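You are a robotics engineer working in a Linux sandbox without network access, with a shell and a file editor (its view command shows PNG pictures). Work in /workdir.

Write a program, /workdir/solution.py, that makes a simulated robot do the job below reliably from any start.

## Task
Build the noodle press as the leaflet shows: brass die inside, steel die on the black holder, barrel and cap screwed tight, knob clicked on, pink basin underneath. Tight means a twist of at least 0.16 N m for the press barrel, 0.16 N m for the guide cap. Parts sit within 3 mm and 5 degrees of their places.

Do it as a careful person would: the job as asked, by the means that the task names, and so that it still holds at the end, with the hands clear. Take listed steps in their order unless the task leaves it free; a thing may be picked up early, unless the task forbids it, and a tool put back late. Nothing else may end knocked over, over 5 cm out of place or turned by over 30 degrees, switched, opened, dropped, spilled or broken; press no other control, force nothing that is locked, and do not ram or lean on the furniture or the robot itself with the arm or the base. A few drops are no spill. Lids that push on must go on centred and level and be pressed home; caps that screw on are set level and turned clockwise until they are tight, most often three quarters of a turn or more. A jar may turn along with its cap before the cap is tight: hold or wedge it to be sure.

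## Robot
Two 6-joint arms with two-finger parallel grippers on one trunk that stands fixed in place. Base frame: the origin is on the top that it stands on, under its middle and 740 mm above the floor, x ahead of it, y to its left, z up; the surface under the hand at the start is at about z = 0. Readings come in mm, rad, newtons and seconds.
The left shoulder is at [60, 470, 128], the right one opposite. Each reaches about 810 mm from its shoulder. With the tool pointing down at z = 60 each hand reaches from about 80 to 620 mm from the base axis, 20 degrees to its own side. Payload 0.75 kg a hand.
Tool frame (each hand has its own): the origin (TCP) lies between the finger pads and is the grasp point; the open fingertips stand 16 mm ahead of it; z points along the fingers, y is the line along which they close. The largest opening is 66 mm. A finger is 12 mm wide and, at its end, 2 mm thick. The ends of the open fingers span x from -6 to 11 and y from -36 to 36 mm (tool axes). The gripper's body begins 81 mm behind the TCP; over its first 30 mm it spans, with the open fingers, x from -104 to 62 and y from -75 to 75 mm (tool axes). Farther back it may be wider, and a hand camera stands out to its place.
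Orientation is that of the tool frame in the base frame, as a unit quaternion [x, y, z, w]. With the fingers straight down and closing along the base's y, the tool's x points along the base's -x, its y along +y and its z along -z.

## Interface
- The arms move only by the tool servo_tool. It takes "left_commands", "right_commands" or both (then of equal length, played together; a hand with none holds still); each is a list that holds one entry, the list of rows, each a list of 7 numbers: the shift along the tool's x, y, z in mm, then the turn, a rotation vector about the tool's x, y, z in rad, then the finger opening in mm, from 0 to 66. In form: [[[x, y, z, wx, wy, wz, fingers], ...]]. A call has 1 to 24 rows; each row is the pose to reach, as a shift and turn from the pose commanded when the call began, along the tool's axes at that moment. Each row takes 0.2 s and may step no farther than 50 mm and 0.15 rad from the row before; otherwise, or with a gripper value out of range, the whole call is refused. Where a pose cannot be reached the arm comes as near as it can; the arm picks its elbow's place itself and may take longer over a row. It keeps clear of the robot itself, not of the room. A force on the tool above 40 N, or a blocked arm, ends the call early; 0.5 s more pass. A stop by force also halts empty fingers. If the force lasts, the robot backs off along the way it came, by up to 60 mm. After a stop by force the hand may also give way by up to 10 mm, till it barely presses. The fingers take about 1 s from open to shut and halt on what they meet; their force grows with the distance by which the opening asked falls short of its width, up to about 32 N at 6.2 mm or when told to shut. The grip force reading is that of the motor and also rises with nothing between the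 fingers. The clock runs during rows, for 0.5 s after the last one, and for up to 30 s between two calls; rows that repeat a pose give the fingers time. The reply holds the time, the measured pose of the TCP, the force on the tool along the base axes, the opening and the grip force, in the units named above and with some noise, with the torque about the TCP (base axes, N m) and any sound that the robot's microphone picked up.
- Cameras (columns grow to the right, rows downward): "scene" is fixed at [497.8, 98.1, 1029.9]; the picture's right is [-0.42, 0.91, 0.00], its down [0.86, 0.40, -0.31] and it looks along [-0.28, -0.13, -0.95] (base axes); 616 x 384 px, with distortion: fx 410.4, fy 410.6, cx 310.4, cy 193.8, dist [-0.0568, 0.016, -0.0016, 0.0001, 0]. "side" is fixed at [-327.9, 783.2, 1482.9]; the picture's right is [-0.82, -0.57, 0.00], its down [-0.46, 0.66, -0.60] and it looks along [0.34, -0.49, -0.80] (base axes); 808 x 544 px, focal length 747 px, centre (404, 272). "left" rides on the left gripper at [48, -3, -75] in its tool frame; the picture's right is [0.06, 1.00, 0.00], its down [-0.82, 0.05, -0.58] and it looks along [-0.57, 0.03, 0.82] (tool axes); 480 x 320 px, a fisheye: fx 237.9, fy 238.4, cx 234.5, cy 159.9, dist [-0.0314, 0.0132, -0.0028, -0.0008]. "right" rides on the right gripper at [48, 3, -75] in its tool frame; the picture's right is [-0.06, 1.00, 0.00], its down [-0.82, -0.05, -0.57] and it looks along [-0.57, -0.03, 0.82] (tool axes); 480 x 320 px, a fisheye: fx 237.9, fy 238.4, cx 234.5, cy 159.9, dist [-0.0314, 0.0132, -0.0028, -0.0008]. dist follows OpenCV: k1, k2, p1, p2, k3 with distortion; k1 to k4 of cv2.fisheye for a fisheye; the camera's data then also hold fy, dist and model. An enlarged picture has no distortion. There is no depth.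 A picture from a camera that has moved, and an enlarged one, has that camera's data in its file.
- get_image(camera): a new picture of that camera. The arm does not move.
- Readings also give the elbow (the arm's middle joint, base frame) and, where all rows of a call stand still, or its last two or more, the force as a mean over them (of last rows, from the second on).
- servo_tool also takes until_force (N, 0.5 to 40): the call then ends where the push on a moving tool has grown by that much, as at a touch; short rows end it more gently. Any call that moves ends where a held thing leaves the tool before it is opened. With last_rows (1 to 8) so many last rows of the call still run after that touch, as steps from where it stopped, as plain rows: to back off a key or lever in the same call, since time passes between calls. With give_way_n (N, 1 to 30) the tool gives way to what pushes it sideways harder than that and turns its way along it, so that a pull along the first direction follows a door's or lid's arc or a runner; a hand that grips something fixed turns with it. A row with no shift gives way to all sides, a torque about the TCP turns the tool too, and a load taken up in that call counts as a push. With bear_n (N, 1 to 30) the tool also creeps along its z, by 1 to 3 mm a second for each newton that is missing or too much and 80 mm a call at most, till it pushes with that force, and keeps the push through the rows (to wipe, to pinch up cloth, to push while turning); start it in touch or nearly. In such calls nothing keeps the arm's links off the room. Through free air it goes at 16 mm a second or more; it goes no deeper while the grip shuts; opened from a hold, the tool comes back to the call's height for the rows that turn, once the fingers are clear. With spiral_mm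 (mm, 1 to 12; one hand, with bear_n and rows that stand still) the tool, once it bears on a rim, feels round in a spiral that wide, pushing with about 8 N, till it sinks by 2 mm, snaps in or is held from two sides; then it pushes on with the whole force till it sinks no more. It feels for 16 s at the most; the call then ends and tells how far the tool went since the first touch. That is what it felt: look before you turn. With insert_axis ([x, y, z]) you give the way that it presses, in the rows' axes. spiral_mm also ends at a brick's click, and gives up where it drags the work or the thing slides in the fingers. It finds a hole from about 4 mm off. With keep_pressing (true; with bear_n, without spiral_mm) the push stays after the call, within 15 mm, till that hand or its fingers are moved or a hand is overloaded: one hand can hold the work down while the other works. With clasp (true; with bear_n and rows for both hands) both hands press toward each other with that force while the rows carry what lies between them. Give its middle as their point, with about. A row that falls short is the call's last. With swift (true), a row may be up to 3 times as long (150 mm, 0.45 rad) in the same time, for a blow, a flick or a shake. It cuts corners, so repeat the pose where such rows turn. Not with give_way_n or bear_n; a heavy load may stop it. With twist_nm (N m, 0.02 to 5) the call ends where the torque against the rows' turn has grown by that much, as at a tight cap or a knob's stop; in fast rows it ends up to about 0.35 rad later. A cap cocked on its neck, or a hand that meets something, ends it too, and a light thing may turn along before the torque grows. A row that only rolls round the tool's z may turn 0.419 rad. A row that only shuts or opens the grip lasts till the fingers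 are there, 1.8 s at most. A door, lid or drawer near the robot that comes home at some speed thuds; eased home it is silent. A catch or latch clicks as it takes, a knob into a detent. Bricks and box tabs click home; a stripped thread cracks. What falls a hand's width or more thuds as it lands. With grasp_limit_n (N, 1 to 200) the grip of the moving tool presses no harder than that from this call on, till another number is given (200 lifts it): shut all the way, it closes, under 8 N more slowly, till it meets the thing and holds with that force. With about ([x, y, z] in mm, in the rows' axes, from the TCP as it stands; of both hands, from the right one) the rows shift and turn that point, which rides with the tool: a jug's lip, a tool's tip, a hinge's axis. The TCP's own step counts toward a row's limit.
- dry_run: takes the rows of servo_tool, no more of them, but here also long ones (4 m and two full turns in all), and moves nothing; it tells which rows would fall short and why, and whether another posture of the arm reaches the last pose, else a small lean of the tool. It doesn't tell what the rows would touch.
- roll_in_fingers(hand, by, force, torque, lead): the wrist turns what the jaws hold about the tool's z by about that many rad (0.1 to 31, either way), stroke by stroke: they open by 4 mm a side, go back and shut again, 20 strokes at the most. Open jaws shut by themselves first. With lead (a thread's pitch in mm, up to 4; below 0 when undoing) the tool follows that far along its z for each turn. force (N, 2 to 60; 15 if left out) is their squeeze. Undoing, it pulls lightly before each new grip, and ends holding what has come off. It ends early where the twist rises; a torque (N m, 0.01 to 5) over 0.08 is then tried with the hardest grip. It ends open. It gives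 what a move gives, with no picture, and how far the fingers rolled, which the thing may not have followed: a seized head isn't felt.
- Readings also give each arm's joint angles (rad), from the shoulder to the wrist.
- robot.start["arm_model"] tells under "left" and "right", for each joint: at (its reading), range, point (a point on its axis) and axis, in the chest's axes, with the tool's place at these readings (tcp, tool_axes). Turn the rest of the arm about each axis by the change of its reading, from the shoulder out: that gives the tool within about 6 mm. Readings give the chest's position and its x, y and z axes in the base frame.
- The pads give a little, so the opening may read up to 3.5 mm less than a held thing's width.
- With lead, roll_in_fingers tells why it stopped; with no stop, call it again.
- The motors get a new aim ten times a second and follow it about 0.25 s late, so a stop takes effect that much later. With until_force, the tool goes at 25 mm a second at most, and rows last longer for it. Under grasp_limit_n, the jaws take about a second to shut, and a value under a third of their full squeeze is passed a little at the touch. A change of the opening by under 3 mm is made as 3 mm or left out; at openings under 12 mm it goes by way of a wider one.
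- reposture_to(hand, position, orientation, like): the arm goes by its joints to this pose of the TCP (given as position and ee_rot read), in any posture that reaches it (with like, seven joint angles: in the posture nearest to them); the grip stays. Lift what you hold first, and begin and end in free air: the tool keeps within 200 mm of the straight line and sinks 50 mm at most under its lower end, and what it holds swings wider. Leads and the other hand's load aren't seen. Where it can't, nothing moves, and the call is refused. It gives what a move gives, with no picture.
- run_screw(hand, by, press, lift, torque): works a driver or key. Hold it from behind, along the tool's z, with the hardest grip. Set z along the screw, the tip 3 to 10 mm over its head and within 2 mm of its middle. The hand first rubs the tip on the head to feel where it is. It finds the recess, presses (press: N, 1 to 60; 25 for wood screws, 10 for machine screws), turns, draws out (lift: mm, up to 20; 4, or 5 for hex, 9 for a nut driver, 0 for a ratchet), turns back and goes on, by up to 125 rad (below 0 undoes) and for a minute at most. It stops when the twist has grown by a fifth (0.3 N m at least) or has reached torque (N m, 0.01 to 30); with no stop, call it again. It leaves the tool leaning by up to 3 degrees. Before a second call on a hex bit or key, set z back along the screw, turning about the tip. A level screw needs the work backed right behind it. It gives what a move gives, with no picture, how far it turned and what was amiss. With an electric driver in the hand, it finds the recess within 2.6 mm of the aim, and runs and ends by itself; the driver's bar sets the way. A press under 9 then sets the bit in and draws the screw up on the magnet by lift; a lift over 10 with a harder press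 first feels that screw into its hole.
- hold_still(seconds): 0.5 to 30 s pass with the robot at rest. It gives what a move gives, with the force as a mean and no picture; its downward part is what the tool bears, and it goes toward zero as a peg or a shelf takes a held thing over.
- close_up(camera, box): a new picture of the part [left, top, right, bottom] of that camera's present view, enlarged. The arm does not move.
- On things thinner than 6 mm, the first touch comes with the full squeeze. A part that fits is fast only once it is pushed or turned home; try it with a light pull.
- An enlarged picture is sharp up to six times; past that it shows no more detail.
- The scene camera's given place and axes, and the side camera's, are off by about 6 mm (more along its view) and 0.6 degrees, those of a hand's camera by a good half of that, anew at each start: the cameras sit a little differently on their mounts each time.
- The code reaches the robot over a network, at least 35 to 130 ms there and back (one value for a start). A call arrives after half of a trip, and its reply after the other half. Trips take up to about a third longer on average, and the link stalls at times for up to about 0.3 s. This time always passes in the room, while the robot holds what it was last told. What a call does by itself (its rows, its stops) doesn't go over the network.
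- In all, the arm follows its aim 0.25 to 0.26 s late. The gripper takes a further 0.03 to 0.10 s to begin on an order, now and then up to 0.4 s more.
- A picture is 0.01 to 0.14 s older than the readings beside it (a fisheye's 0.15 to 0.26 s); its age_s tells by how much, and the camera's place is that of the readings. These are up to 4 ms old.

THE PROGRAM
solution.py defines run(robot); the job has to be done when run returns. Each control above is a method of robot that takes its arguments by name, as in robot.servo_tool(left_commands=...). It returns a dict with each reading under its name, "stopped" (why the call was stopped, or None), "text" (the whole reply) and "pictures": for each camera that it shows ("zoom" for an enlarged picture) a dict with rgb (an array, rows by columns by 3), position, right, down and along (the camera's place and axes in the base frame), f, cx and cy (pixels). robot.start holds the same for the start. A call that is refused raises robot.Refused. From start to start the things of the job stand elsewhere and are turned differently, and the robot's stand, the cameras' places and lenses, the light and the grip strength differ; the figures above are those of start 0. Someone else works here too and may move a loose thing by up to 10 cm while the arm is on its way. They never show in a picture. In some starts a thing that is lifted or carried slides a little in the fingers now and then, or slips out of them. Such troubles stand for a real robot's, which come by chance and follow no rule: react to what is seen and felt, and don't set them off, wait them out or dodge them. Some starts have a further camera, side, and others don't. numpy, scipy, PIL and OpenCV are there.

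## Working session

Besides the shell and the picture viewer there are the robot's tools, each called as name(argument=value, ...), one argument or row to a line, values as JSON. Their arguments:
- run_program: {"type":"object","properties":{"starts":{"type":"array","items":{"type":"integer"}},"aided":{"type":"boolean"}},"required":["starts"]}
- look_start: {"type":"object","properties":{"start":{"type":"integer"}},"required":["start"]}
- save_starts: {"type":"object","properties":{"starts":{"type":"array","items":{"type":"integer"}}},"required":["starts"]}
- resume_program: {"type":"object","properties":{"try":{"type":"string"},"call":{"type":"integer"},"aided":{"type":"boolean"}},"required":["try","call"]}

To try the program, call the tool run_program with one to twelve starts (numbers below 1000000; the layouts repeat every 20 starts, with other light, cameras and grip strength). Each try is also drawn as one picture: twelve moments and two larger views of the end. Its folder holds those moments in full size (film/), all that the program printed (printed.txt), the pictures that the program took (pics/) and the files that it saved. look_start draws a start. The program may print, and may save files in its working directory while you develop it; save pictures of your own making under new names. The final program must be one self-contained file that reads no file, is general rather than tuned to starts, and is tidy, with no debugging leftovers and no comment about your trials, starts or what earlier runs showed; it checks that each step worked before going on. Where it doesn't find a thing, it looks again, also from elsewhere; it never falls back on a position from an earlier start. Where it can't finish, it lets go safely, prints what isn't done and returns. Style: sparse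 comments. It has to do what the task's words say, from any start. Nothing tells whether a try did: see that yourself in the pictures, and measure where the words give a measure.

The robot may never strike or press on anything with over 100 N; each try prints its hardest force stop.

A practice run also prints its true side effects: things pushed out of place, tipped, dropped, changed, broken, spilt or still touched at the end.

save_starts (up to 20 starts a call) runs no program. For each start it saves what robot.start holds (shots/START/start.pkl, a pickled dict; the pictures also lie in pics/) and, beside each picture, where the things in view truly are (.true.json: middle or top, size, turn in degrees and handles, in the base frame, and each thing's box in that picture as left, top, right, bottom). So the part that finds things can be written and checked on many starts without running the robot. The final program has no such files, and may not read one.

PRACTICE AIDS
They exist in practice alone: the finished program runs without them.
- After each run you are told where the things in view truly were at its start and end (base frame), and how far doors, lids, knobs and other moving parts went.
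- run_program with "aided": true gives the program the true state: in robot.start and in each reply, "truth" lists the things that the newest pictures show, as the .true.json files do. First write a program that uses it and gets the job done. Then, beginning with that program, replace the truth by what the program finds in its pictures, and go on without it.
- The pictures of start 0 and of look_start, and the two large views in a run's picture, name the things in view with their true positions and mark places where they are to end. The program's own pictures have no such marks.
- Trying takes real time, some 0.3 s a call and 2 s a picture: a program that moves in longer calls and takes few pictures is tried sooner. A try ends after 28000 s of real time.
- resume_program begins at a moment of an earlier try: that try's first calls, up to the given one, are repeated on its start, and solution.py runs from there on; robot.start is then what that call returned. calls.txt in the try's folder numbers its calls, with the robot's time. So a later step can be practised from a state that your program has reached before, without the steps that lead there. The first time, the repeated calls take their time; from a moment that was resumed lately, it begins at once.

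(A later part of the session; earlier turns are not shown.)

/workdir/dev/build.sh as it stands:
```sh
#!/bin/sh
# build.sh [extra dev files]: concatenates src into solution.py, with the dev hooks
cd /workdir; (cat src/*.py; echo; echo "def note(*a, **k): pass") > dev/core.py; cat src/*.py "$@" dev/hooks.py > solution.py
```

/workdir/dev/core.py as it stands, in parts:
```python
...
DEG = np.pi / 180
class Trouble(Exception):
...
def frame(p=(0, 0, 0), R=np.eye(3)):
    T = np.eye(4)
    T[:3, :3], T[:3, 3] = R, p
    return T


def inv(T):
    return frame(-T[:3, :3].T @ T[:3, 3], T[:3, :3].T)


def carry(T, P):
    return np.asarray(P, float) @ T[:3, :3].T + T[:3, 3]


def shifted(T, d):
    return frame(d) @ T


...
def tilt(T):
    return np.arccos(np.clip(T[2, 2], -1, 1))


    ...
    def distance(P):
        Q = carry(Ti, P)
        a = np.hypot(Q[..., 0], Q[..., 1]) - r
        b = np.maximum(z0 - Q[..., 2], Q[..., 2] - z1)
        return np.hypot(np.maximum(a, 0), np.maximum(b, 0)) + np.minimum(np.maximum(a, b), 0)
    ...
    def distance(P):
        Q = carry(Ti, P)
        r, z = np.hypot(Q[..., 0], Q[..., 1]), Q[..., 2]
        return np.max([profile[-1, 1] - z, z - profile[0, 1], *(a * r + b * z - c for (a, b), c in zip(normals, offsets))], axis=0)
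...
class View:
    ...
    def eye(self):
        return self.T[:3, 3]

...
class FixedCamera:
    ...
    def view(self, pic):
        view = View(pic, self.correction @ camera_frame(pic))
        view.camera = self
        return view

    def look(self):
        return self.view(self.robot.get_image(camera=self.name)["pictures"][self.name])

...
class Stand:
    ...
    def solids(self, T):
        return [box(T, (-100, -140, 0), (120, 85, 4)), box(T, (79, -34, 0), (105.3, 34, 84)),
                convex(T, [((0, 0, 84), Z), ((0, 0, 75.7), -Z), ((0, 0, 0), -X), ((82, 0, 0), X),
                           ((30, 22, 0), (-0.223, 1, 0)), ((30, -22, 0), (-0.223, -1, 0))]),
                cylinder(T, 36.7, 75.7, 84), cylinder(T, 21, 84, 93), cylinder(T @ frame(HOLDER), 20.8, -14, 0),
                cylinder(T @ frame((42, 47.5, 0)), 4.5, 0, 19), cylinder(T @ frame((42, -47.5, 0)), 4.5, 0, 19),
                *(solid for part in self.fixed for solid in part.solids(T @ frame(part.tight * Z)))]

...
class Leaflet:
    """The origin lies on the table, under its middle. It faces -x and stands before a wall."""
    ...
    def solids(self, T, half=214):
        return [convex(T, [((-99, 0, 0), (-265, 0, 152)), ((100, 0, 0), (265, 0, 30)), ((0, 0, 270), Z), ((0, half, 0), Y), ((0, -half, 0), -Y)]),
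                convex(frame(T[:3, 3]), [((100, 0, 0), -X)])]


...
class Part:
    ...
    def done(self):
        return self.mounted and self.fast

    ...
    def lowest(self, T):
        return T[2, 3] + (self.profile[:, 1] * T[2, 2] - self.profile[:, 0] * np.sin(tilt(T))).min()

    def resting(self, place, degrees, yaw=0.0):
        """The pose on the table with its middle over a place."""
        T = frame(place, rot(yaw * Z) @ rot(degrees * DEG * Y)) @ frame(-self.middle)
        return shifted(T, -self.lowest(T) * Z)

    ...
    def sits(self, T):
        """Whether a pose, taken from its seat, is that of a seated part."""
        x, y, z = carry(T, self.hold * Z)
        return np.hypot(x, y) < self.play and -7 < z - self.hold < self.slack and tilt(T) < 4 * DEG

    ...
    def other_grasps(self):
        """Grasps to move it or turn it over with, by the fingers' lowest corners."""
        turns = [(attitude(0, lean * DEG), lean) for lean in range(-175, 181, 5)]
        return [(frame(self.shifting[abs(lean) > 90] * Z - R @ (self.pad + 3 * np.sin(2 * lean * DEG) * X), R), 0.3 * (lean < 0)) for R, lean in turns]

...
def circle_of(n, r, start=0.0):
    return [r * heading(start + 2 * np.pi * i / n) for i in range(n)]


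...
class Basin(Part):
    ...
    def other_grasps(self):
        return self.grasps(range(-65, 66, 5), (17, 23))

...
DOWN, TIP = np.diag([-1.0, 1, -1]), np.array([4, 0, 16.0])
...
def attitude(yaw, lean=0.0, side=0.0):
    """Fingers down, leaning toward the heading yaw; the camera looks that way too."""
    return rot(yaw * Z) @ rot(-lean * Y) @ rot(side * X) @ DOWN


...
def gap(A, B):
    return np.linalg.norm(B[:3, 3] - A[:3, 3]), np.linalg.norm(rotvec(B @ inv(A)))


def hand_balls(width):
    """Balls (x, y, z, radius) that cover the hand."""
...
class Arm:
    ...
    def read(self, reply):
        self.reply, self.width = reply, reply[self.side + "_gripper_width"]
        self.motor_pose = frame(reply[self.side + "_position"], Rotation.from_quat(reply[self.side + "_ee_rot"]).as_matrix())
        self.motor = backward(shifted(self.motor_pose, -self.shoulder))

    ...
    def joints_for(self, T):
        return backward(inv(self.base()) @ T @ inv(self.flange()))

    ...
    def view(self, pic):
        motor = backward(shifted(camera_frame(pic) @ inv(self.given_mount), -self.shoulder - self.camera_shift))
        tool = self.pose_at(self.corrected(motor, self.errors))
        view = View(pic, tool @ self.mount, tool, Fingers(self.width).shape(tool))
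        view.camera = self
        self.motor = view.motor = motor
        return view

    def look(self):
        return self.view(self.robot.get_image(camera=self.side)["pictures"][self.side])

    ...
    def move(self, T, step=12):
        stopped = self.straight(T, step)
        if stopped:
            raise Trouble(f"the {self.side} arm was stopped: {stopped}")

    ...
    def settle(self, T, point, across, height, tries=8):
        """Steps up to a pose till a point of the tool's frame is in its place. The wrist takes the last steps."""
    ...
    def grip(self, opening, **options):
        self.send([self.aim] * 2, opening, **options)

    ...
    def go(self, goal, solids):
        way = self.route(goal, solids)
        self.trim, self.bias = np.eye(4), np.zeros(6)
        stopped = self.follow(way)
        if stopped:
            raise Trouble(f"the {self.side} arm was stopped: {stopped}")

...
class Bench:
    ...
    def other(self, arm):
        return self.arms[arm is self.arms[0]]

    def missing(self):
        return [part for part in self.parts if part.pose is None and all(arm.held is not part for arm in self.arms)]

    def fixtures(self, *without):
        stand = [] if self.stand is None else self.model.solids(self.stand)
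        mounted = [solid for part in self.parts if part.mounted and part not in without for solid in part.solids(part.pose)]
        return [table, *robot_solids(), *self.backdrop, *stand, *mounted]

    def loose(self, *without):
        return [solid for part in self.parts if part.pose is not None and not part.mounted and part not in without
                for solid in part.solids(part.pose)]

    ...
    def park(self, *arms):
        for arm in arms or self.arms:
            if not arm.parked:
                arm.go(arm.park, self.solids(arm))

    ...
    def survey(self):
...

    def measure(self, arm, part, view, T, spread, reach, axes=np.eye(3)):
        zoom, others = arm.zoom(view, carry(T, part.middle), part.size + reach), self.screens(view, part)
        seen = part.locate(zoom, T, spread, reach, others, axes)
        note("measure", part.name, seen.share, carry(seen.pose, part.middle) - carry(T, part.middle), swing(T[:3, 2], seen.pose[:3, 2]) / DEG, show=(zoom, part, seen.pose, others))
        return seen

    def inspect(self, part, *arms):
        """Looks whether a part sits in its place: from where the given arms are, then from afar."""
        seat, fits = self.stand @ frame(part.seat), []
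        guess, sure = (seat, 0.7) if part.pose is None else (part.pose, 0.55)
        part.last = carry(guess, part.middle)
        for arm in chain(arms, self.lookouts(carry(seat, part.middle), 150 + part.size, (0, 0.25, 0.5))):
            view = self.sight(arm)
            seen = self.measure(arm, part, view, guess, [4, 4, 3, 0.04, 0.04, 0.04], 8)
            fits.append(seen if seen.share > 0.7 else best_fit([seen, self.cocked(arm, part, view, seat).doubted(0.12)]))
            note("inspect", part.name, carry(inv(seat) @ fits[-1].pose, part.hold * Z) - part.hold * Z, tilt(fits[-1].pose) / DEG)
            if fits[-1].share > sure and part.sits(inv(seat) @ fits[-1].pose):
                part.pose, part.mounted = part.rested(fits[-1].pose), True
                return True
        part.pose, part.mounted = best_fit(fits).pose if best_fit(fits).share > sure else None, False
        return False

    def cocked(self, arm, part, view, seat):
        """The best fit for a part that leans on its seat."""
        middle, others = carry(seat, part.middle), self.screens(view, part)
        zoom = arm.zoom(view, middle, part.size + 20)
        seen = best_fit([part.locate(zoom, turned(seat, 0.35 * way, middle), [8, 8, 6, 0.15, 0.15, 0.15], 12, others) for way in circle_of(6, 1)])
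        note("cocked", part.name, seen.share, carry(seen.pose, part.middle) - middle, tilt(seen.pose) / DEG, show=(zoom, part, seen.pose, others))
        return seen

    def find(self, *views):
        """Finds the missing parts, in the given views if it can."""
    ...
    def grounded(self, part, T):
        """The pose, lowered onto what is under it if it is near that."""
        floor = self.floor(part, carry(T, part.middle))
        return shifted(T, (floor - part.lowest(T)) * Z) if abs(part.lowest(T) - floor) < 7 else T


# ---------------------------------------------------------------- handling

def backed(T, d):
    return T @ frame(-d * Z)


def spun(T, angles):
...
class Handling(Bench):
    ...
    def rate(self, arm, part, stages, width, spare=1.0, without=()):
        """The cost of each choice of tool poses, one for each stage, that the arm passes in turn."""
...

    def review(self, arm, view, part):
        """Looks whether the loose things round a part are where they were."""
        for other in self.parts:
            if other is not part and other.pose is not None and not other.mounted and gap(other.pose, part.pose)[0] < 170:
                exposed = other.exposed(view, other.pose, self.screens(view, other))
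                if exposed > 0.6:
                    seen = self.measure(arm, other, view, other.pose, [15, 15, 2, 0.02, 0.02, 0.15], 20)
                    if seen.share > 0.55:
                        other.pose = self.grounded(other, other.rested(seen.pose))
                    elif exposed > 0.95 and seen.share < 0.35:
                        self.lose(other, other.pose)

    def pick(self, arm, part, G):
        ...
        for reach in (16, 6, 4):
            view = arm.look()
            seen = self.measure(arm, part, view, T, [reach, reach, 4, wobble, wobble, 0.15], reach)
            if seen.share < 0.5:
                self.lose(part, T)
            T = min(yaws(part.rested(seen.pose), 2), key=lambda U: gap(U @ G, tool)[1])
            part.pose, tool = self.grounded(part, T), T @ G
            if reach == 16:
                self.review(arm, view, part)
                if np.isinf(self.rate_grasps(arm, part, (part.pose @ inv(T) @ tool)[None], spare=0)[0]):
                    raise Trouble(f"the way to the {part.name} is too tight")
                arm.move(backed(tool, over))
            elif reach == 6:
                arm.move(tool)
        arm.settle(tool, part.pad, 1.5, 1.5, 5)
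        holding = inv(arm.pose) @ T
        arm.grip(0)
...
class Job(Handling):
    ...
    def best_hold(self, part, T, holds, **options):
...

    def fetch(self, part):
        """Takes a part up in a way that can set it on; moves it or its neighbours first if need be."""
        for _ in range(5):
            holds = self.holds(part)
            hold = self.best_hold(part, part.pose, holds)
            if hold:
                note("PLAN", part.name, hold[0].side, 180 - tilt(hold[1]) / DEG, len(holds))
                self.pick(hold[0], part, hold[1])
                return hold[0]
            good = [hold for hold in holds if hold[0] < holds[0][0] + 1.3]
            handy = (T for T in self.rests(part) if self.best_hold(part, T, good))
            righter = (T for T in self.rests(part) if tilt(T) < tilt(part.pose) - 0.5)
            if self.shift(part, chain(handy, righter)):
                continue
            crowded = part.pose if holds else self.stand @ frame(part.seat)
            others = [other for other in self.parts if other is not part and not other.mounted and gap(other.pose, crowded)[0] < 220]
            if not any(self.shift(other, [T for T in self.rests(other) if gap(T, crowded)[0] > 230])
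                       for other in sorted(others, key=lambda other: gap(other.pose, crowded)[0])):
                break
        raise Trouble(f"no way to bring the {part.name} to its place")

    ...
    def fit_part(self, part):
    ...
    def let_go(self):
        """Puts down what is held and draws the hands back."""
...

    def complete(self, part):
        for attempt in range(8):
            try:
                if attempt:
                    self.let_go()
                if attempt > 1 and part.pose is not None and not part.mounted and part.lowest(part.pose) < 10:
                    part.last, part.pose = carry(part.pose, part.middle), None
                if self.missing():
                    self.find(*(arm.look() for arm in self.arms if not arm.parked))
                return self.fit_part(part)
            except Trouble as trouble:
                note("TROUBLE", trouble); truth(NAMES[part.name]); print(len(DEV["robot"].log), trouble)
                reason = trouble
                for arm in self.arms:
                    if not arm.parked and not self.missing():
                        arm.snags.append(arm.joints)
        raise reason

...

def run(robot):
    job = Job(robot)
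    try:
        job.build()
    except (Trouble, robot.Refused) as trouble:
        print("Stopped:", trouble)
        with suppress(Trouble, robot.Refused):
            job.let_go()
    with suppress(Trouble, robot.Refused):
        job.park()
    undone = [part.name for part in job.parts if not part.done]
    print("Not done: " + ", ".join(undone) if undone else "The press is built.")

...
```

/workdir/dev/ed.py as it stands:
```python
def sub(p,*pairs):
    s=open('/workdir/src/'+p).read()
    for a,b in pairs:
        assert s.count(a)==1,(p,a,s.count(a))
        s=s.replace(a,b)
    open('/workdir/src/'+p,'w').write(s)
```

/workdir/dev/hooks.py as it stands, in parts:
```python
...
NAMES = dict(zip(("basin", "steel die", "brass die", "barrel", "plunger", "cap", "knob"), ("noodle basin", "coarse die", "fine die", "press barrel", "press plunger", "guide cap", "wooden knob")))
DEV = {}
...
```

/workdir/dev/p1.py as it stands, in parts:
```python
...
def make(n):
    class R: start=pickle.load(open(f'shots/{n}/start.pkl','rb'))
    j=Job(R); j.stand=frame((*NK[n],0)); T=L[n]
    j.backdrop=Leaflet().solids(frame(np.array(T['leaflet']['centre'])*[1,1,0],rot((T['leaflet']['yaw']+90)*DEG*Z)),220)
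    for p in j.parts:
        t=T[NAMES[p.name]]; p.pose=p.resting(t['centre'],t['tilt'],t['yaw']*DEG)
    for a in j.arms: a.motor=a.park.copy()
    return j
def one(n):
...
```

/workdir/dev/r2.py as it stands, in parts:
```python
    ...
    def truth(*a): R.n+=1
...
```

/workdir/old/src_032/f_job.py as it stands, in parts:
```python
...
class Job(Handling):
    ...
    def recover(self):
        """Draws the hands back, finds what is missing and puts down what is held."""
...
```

View /workdir/runs/049_start318/film.png

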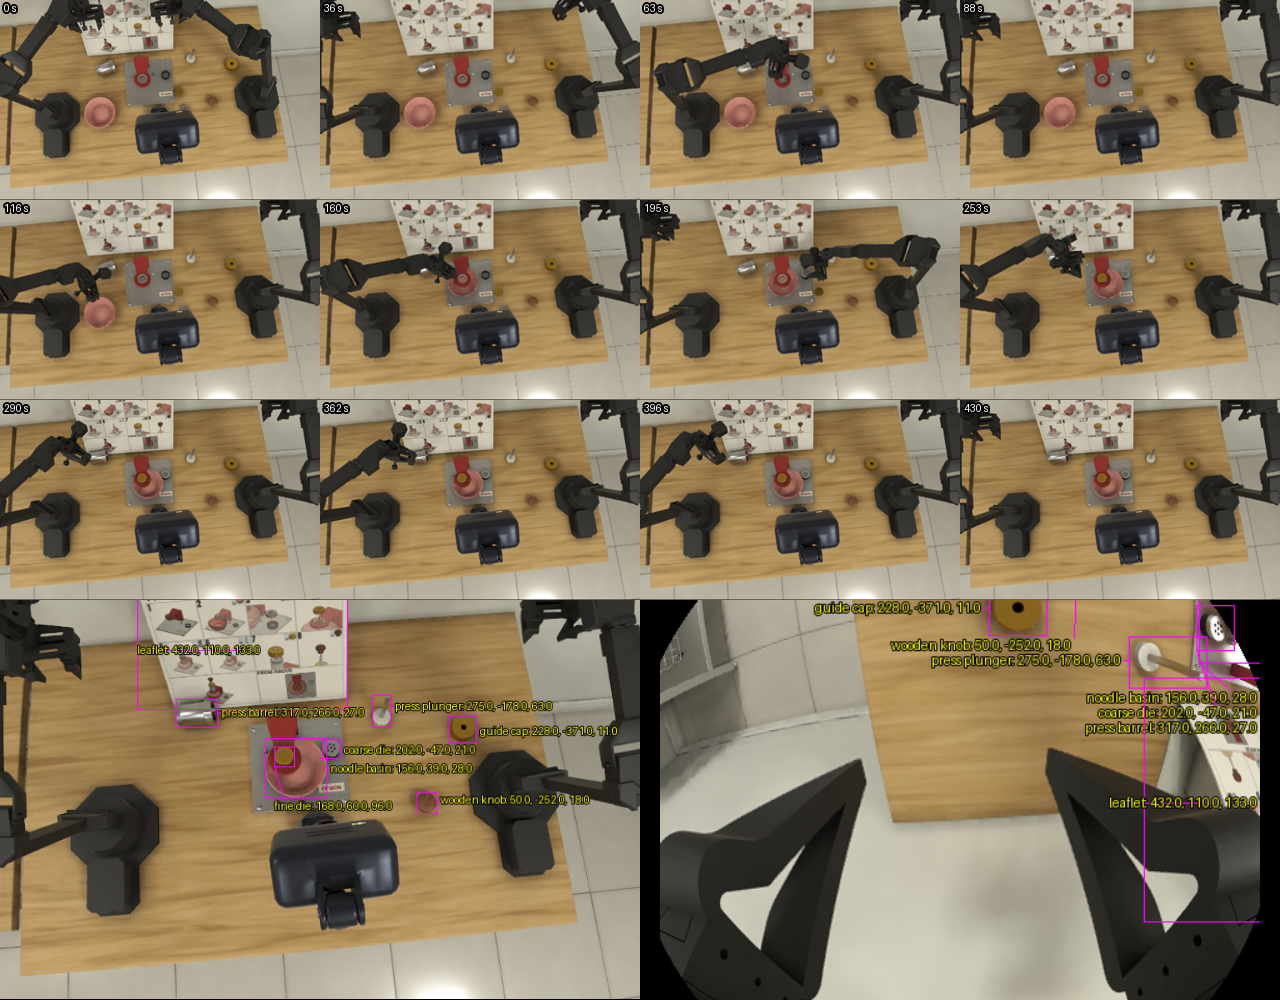

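```bash
cd /workdir && python - <<'E'
import sys; sys.path.insert(0,'dev')
from ed import sub
sub('e_bench.py',('''    def cocked(self, arm''','''    def look_over(self):
        """Looks whether the parts that stay loose still sit: with the hands away, or else from near."""
        for part in self.parts[1::-1]:
            if part.done:
                self.park()
                seat, views = self.stand @ frame(part.seat), (camera.look() for camera in self.cameras)
                fits = (self.measure(view.camera, part, view, seat, [4, 4, 0.3, 0.004, 0.004, 0.01], 8) for view in views)
                if not any(seen.share > 0.6 and part.sits(inv(seat) @ seen.pose) for seen in fits):
                    self.inspect(part)

    def cocked(self, arm'''),
('''    def measure(self, arm, part, view, T, spread, reach, axes=np.eye(3)):
        zoom, others = arm.zoom(view,''','''    def measure(self, part, view, T, spread, reach, axes=np.eye(3)):
        zoom, others = view.camera.zoom(view,'''),
('self.measure(view.camera, part,','self.measure(part,'),
('''def cocked(self, arm, part, view, seat)''','''def cocked(self, part, view, seat)'''),
('''zoom = arm.zoom(view, middle, part.size + 20)''','''zoom = view.camera.zoom(view, middle, part.size + 20)'''),
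('self.cocked(arm, part,','self.cocked(part,'),
('''    def fixtures(self, *without):''','''    def undone(self):
        return [part for part in self.parts if not part.done]

    def fixtures(self, *without):'''))
import re
for f in ('e_bench.py','f_job.py'):
    s=open('src/'+f).read(); s=s.replace('self.measure(arm, ','self.measure(').replace('self.review(arm, view','self.review(view').replace('def review(self, arm, view','def review(self, view'); open('src/'+f,'w').write(s)
s=open('src/f_job.py').read()
a=s.index('    def complete(self, part):'); b=s.index('def run(robot):')
s=s[:a]+'''    def recover(self, afresh):
        """Frees the hands and finds what was lost; afresh, also the part that is next."""
        self.let_go()
        for part in self.undone()[:afresh]:
            if part.pose is not None and not part.mounted and part.lowest(part.pose) < 10:
                part.last, part.pose = carry(part.pose, part.middle), None
        if self.missing():
            self.find(*(arm.look() for arm in self.arms if not arm.parked))

    def advance(self):
        """Looks the work over and fits the first part that isn't done. Returns whether there was one."""
        for attempt in range(8):
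            try:
                if attempt:
                    self.recover(attempt > 1)
                self.look_over()
                self.find()
                for part in self.undone()[:1]:
                    self.fit_part(part)
                    note("DONE", part.name); truth(NAMES[part.name])
                    return True
                return False
            except Trouble as trouble:
                note("TROUBLE", trouble); truth(*[NAMES[p.name] for p in self.undone()[:1]]); print(len(DEV["robot"].log), trouble)
                reason = trouble
                for arm in self.arms:
                    if not arm.parked and not self.missing():
                        arm.snags.append(arm.joints)
        raise reason

    def build(self):
        self.survey()
        for _ in range(2 * len(self.parts)):
            if not self.advance():
                return


'''+s[b:]
s=s.replace('''    undone = [part.name for part in job.parts if not part.done]
    print("Not done: " + ", ".join(undone) if undone else "The press is built.")''','''    print("Not done: " + ", ".join(part.name for part in job.undone()) if job.undone() else "The press is built.")''')
s=s.replace('''    def fetch(self, part):
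        """Takes a part up in a way that can set it on; moves it or its neighbours first if need be."""''','''    def rakes(self, part, way):
        """The arms and tool poses from which the tips of the shut fingers can push a part one way, with their costs."""
        balls, middle = hand_balls(0), carry(part.pose, part.middle)
        R = np.array([attitude(yaw * DEG, lean * DEG) for yaw in range(0, 360, 30) for lean in (-25, 0, 25, 50)])
        hands = (balls[:, :3] - TIP) @ np.swapaxes(R, 1, 2)
        for height in part.lowest(part.pose) + np.array([6, min(part.radius, part.height / 2), min(1.3 * part.radius, 0.7 * part.height)]):
            tips = np.r_[middle[:2], height] - np.arange(0, 120, 2)[:, None] * way
            free = (distance(part.solids(part.pose), hands[:, None] + tips[:, None]) - balls[:, 3]).min(2) > 3
            tools = np.array([frame(tips[row.argmax()] - turn @ TIP, turn) for turn, row in zip(R, free)])
            for arm in self.arms:
                cost = self.rate(arm, part, [tools, shifted(tools, 30 * Z), shifted(tools, 70 * Z), shifted(tools, RAKE * way)], 0)
                yield cost.min() + height / 40, arm, tools[cost.argmin()]

    def rake(self, part):
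        """Pushes a part that can't be gripped to where it can."""
        choices, around = [], [*self.fixtures(part)[1:], *self.loose(part)]
        P, holds = carry(part.pose, part.balls()[:, :3]), [(0, arm, G) for G, _ in part.other_grasps()[::2] for arm in self.arms]
        for way in circle_of(12, 1):
            room = distance(around, P + np.linspace(0, RAKE, 6)[:, None, None] * way).min(1)
            if room.min() > min(room[0], 3) - 1 and self.best_hold(part, shifted(part.pose, RAKE * way), holds):
                choices += [(cost - min(room[-1], 40) / 40, arm, tool, way) for cost, arm, tool in self.rakes(part, way) if np.isfinite(cost)]
        if not choices:
            return False
        _, arm, tool, way = min(choices, key=lambda choice: choice[0])
        note("RAKE", part.name, arm.side, way, carry(tool, TIP), 180 - tilt(tool) / DEG)
        self.park(self.other(arm))
        arm.opening = 0
        arm.go(arm.joints_for(shifted(tool, 70 * Z)), self.solids(arm))
        arm.settle(shifted(tool, 20 * Z), TIP, 1.5, 4, 4)
        arm.move(tool, 6)
        part.last, part.pose = carry(part.pose, part.middle) + RAKE * way, None
        arm.move(shifted(tool, RAKE * way), 4)
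        arm.move(shifted(tool, (RAKE - 8) * way + 70 * Z))
        arm.grip(66)
        self.find(arm.look())
        return True

    def fetch(self, part):
        """Takes a part up in a way that can set it on; moves it or its neighbours first if need be."""''')
s=s.replace('''                       for other in sorted(others, key=lambda other: gap(other.pose, crowded)[0])):
                break''','''                       for other in sorted(others, key=lambda other: gap(other.pose, crowded)[0])) and not self.rake(part):
                break''')
s=s.replace('''# ---------------------------------------------------------------- handling

''','''# ---------------------------------------------------------------- handling

RAKE = 55


''')
open('src/f_job.py','w').write(s)
E
sh dev/build.sh; grep -n "def park" -A5 src/e_bench.py; cat > dev/p8.py <<'E'
from p1 import *
import core
def plan_only(j,part):
    class Done(Exception): pass
    got=[]
    def note(*a,**k):
        if a[0]=='RAKE': got.append(a[1:]); raise Done
    core.note=note
    try: j.rake(part)
    except Done: pass
    return got
j=make(18); j.stand=frame((173,60,0)); j.backdrop=Leaflet().solids(frame((437,110,0)),220)
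for p in j.parts[:3]: p.pose=j.stand@frame(p.seat); p.mounted=True
b=j.parts[3]; b.pose=fits('049_start318')[264]['pose']; b.pose=j.grounded(b,b.pose); print(b.pose)
t=time.time(); print(plan_only(j,b),time.time()-t)
for p in j.parts[4:]+j.parts[2:3]:
    for deg in p.tilts:
        for yaw in (0,90,45):
            if deg%180==0 and yaw: continue
            keep=p.pose,p.mounted; p.mounted=False
            for x in np.arange(250,400,1.):
                p.pose=p.resting((x,-90,0) if 0 else (x,180,0),deg,yaw*DEG)
                if distance(j.backdrop,carry(p.pose,p.balls(48)[:,:3])).min()<-2: break
            b.pose=b.resting((200,350,0),93)
            h=j.best_hold(p,p.pose,[(0,a,G) for G,_ in p.other_grasps() for a in j.arms]); t=time.time()
            print(p.name,deg,yaw,x,'grasp' if h else plan_only(j,p),round(time.time()-t))
            p.pose,p.mounted=keep
E
python dev/p8.py
```

```text
58:    def park(self, *arms):
59-        for arm in arms or self.arms:
60-            if not arm.parked:
61-                arm.go(arm.park, self.solids(arm))
62-
63-    # --- the stand
[[ -0.    -1.    -0.01 324.  ]
 [ -0.06  -0.01   1.   223.83]
 [ -1.     0.    -0.06  29.54]
 [  0.     0.     0.     1.  ]]
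[('barrel', 'left', array([-0.87,  0.5 ,  0.  ]), array([323.47, 266.25,   6.  ]), np.float64(25.0))] 2.2831921577453613
plunger 0 0 323.0 grasp 0
plunger 98 0 283.0 grasp 0
plunger 98 90 331.0 [('plunger', 'left', array([-0.5 ,  0.87,  0.  ]), array([331.  , 180.  ,  27.69]), np.float64(25.0))] 2
plunger 98 45 299.0 grasp 0
cap 0 0 315.0 grasp 0
cap 180 0 316.0 grasp 0
cap 90 0 334.0 grasp 0
cap 90 90 326.0 [('cap', 'left', array([-0.87,  0.5 ,  0.  ]), array([326. , 180. ,  14.7]), np.float64(50.0))] 2
cap 90 45 328.0 grasp 0
knob 0 0 331.0 grasp 0
knob 180 0 323.0 grasp 0
knob 90 0 330.0 grasp 0
knob 90 90 330.0 [('knob', 'left', array([-0.87,  0.5 ,  0.  ]), array([330., 180.,  18.]), np.float64(50.0))] 3
knob 90 45 326.0 [('knob', 'left', array([-0.87,  0.5 ,  0.  ]), array([326., 180.,  18.]), np.float64(50.0))] 2
knob 65 0 324.0 grasp 0
knob 65 90 331.0 [('knob', 'left', array([-0.87,  0.5 ,  0.  ]), array([331., 180.,  18.]), np.float64(50.0))] 3
knob 65 45 324.0 [('knob', 'left', array([-0.87,  0.5 ,  0.  ]), array([324., 180.,  18.]), np.float64(50.0))] 3
brass die 0 0 324.0 grasp 0
brass die 180 0 323.0 grasp 0
brass die 90 0 336.0 grasp 0
brass die 90 90 331.0 [('brass die', 'left', array([-0.87,  0.5 ,  0.  ]), array([331. , 180. ,  10.5]), np.float64(50.0))] 2
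brass die 90 45 332.0 [('brass die', 'left', array([-0.87,  0.5 ,  0.  ]), array([332. , 180. ,  10.5]), np.float64(50.0))] 2
```

```bash
cd /workdir && wc -l src/*.py
```

```text
  135 src/a_geom.py
  311 src/b_view.py
   85 src/c_models.py
  227 src/c_parts.py
  389 src/d_arm.py
  322 src/e_bench.py
  550 src/f_job.py
 2019 total
```

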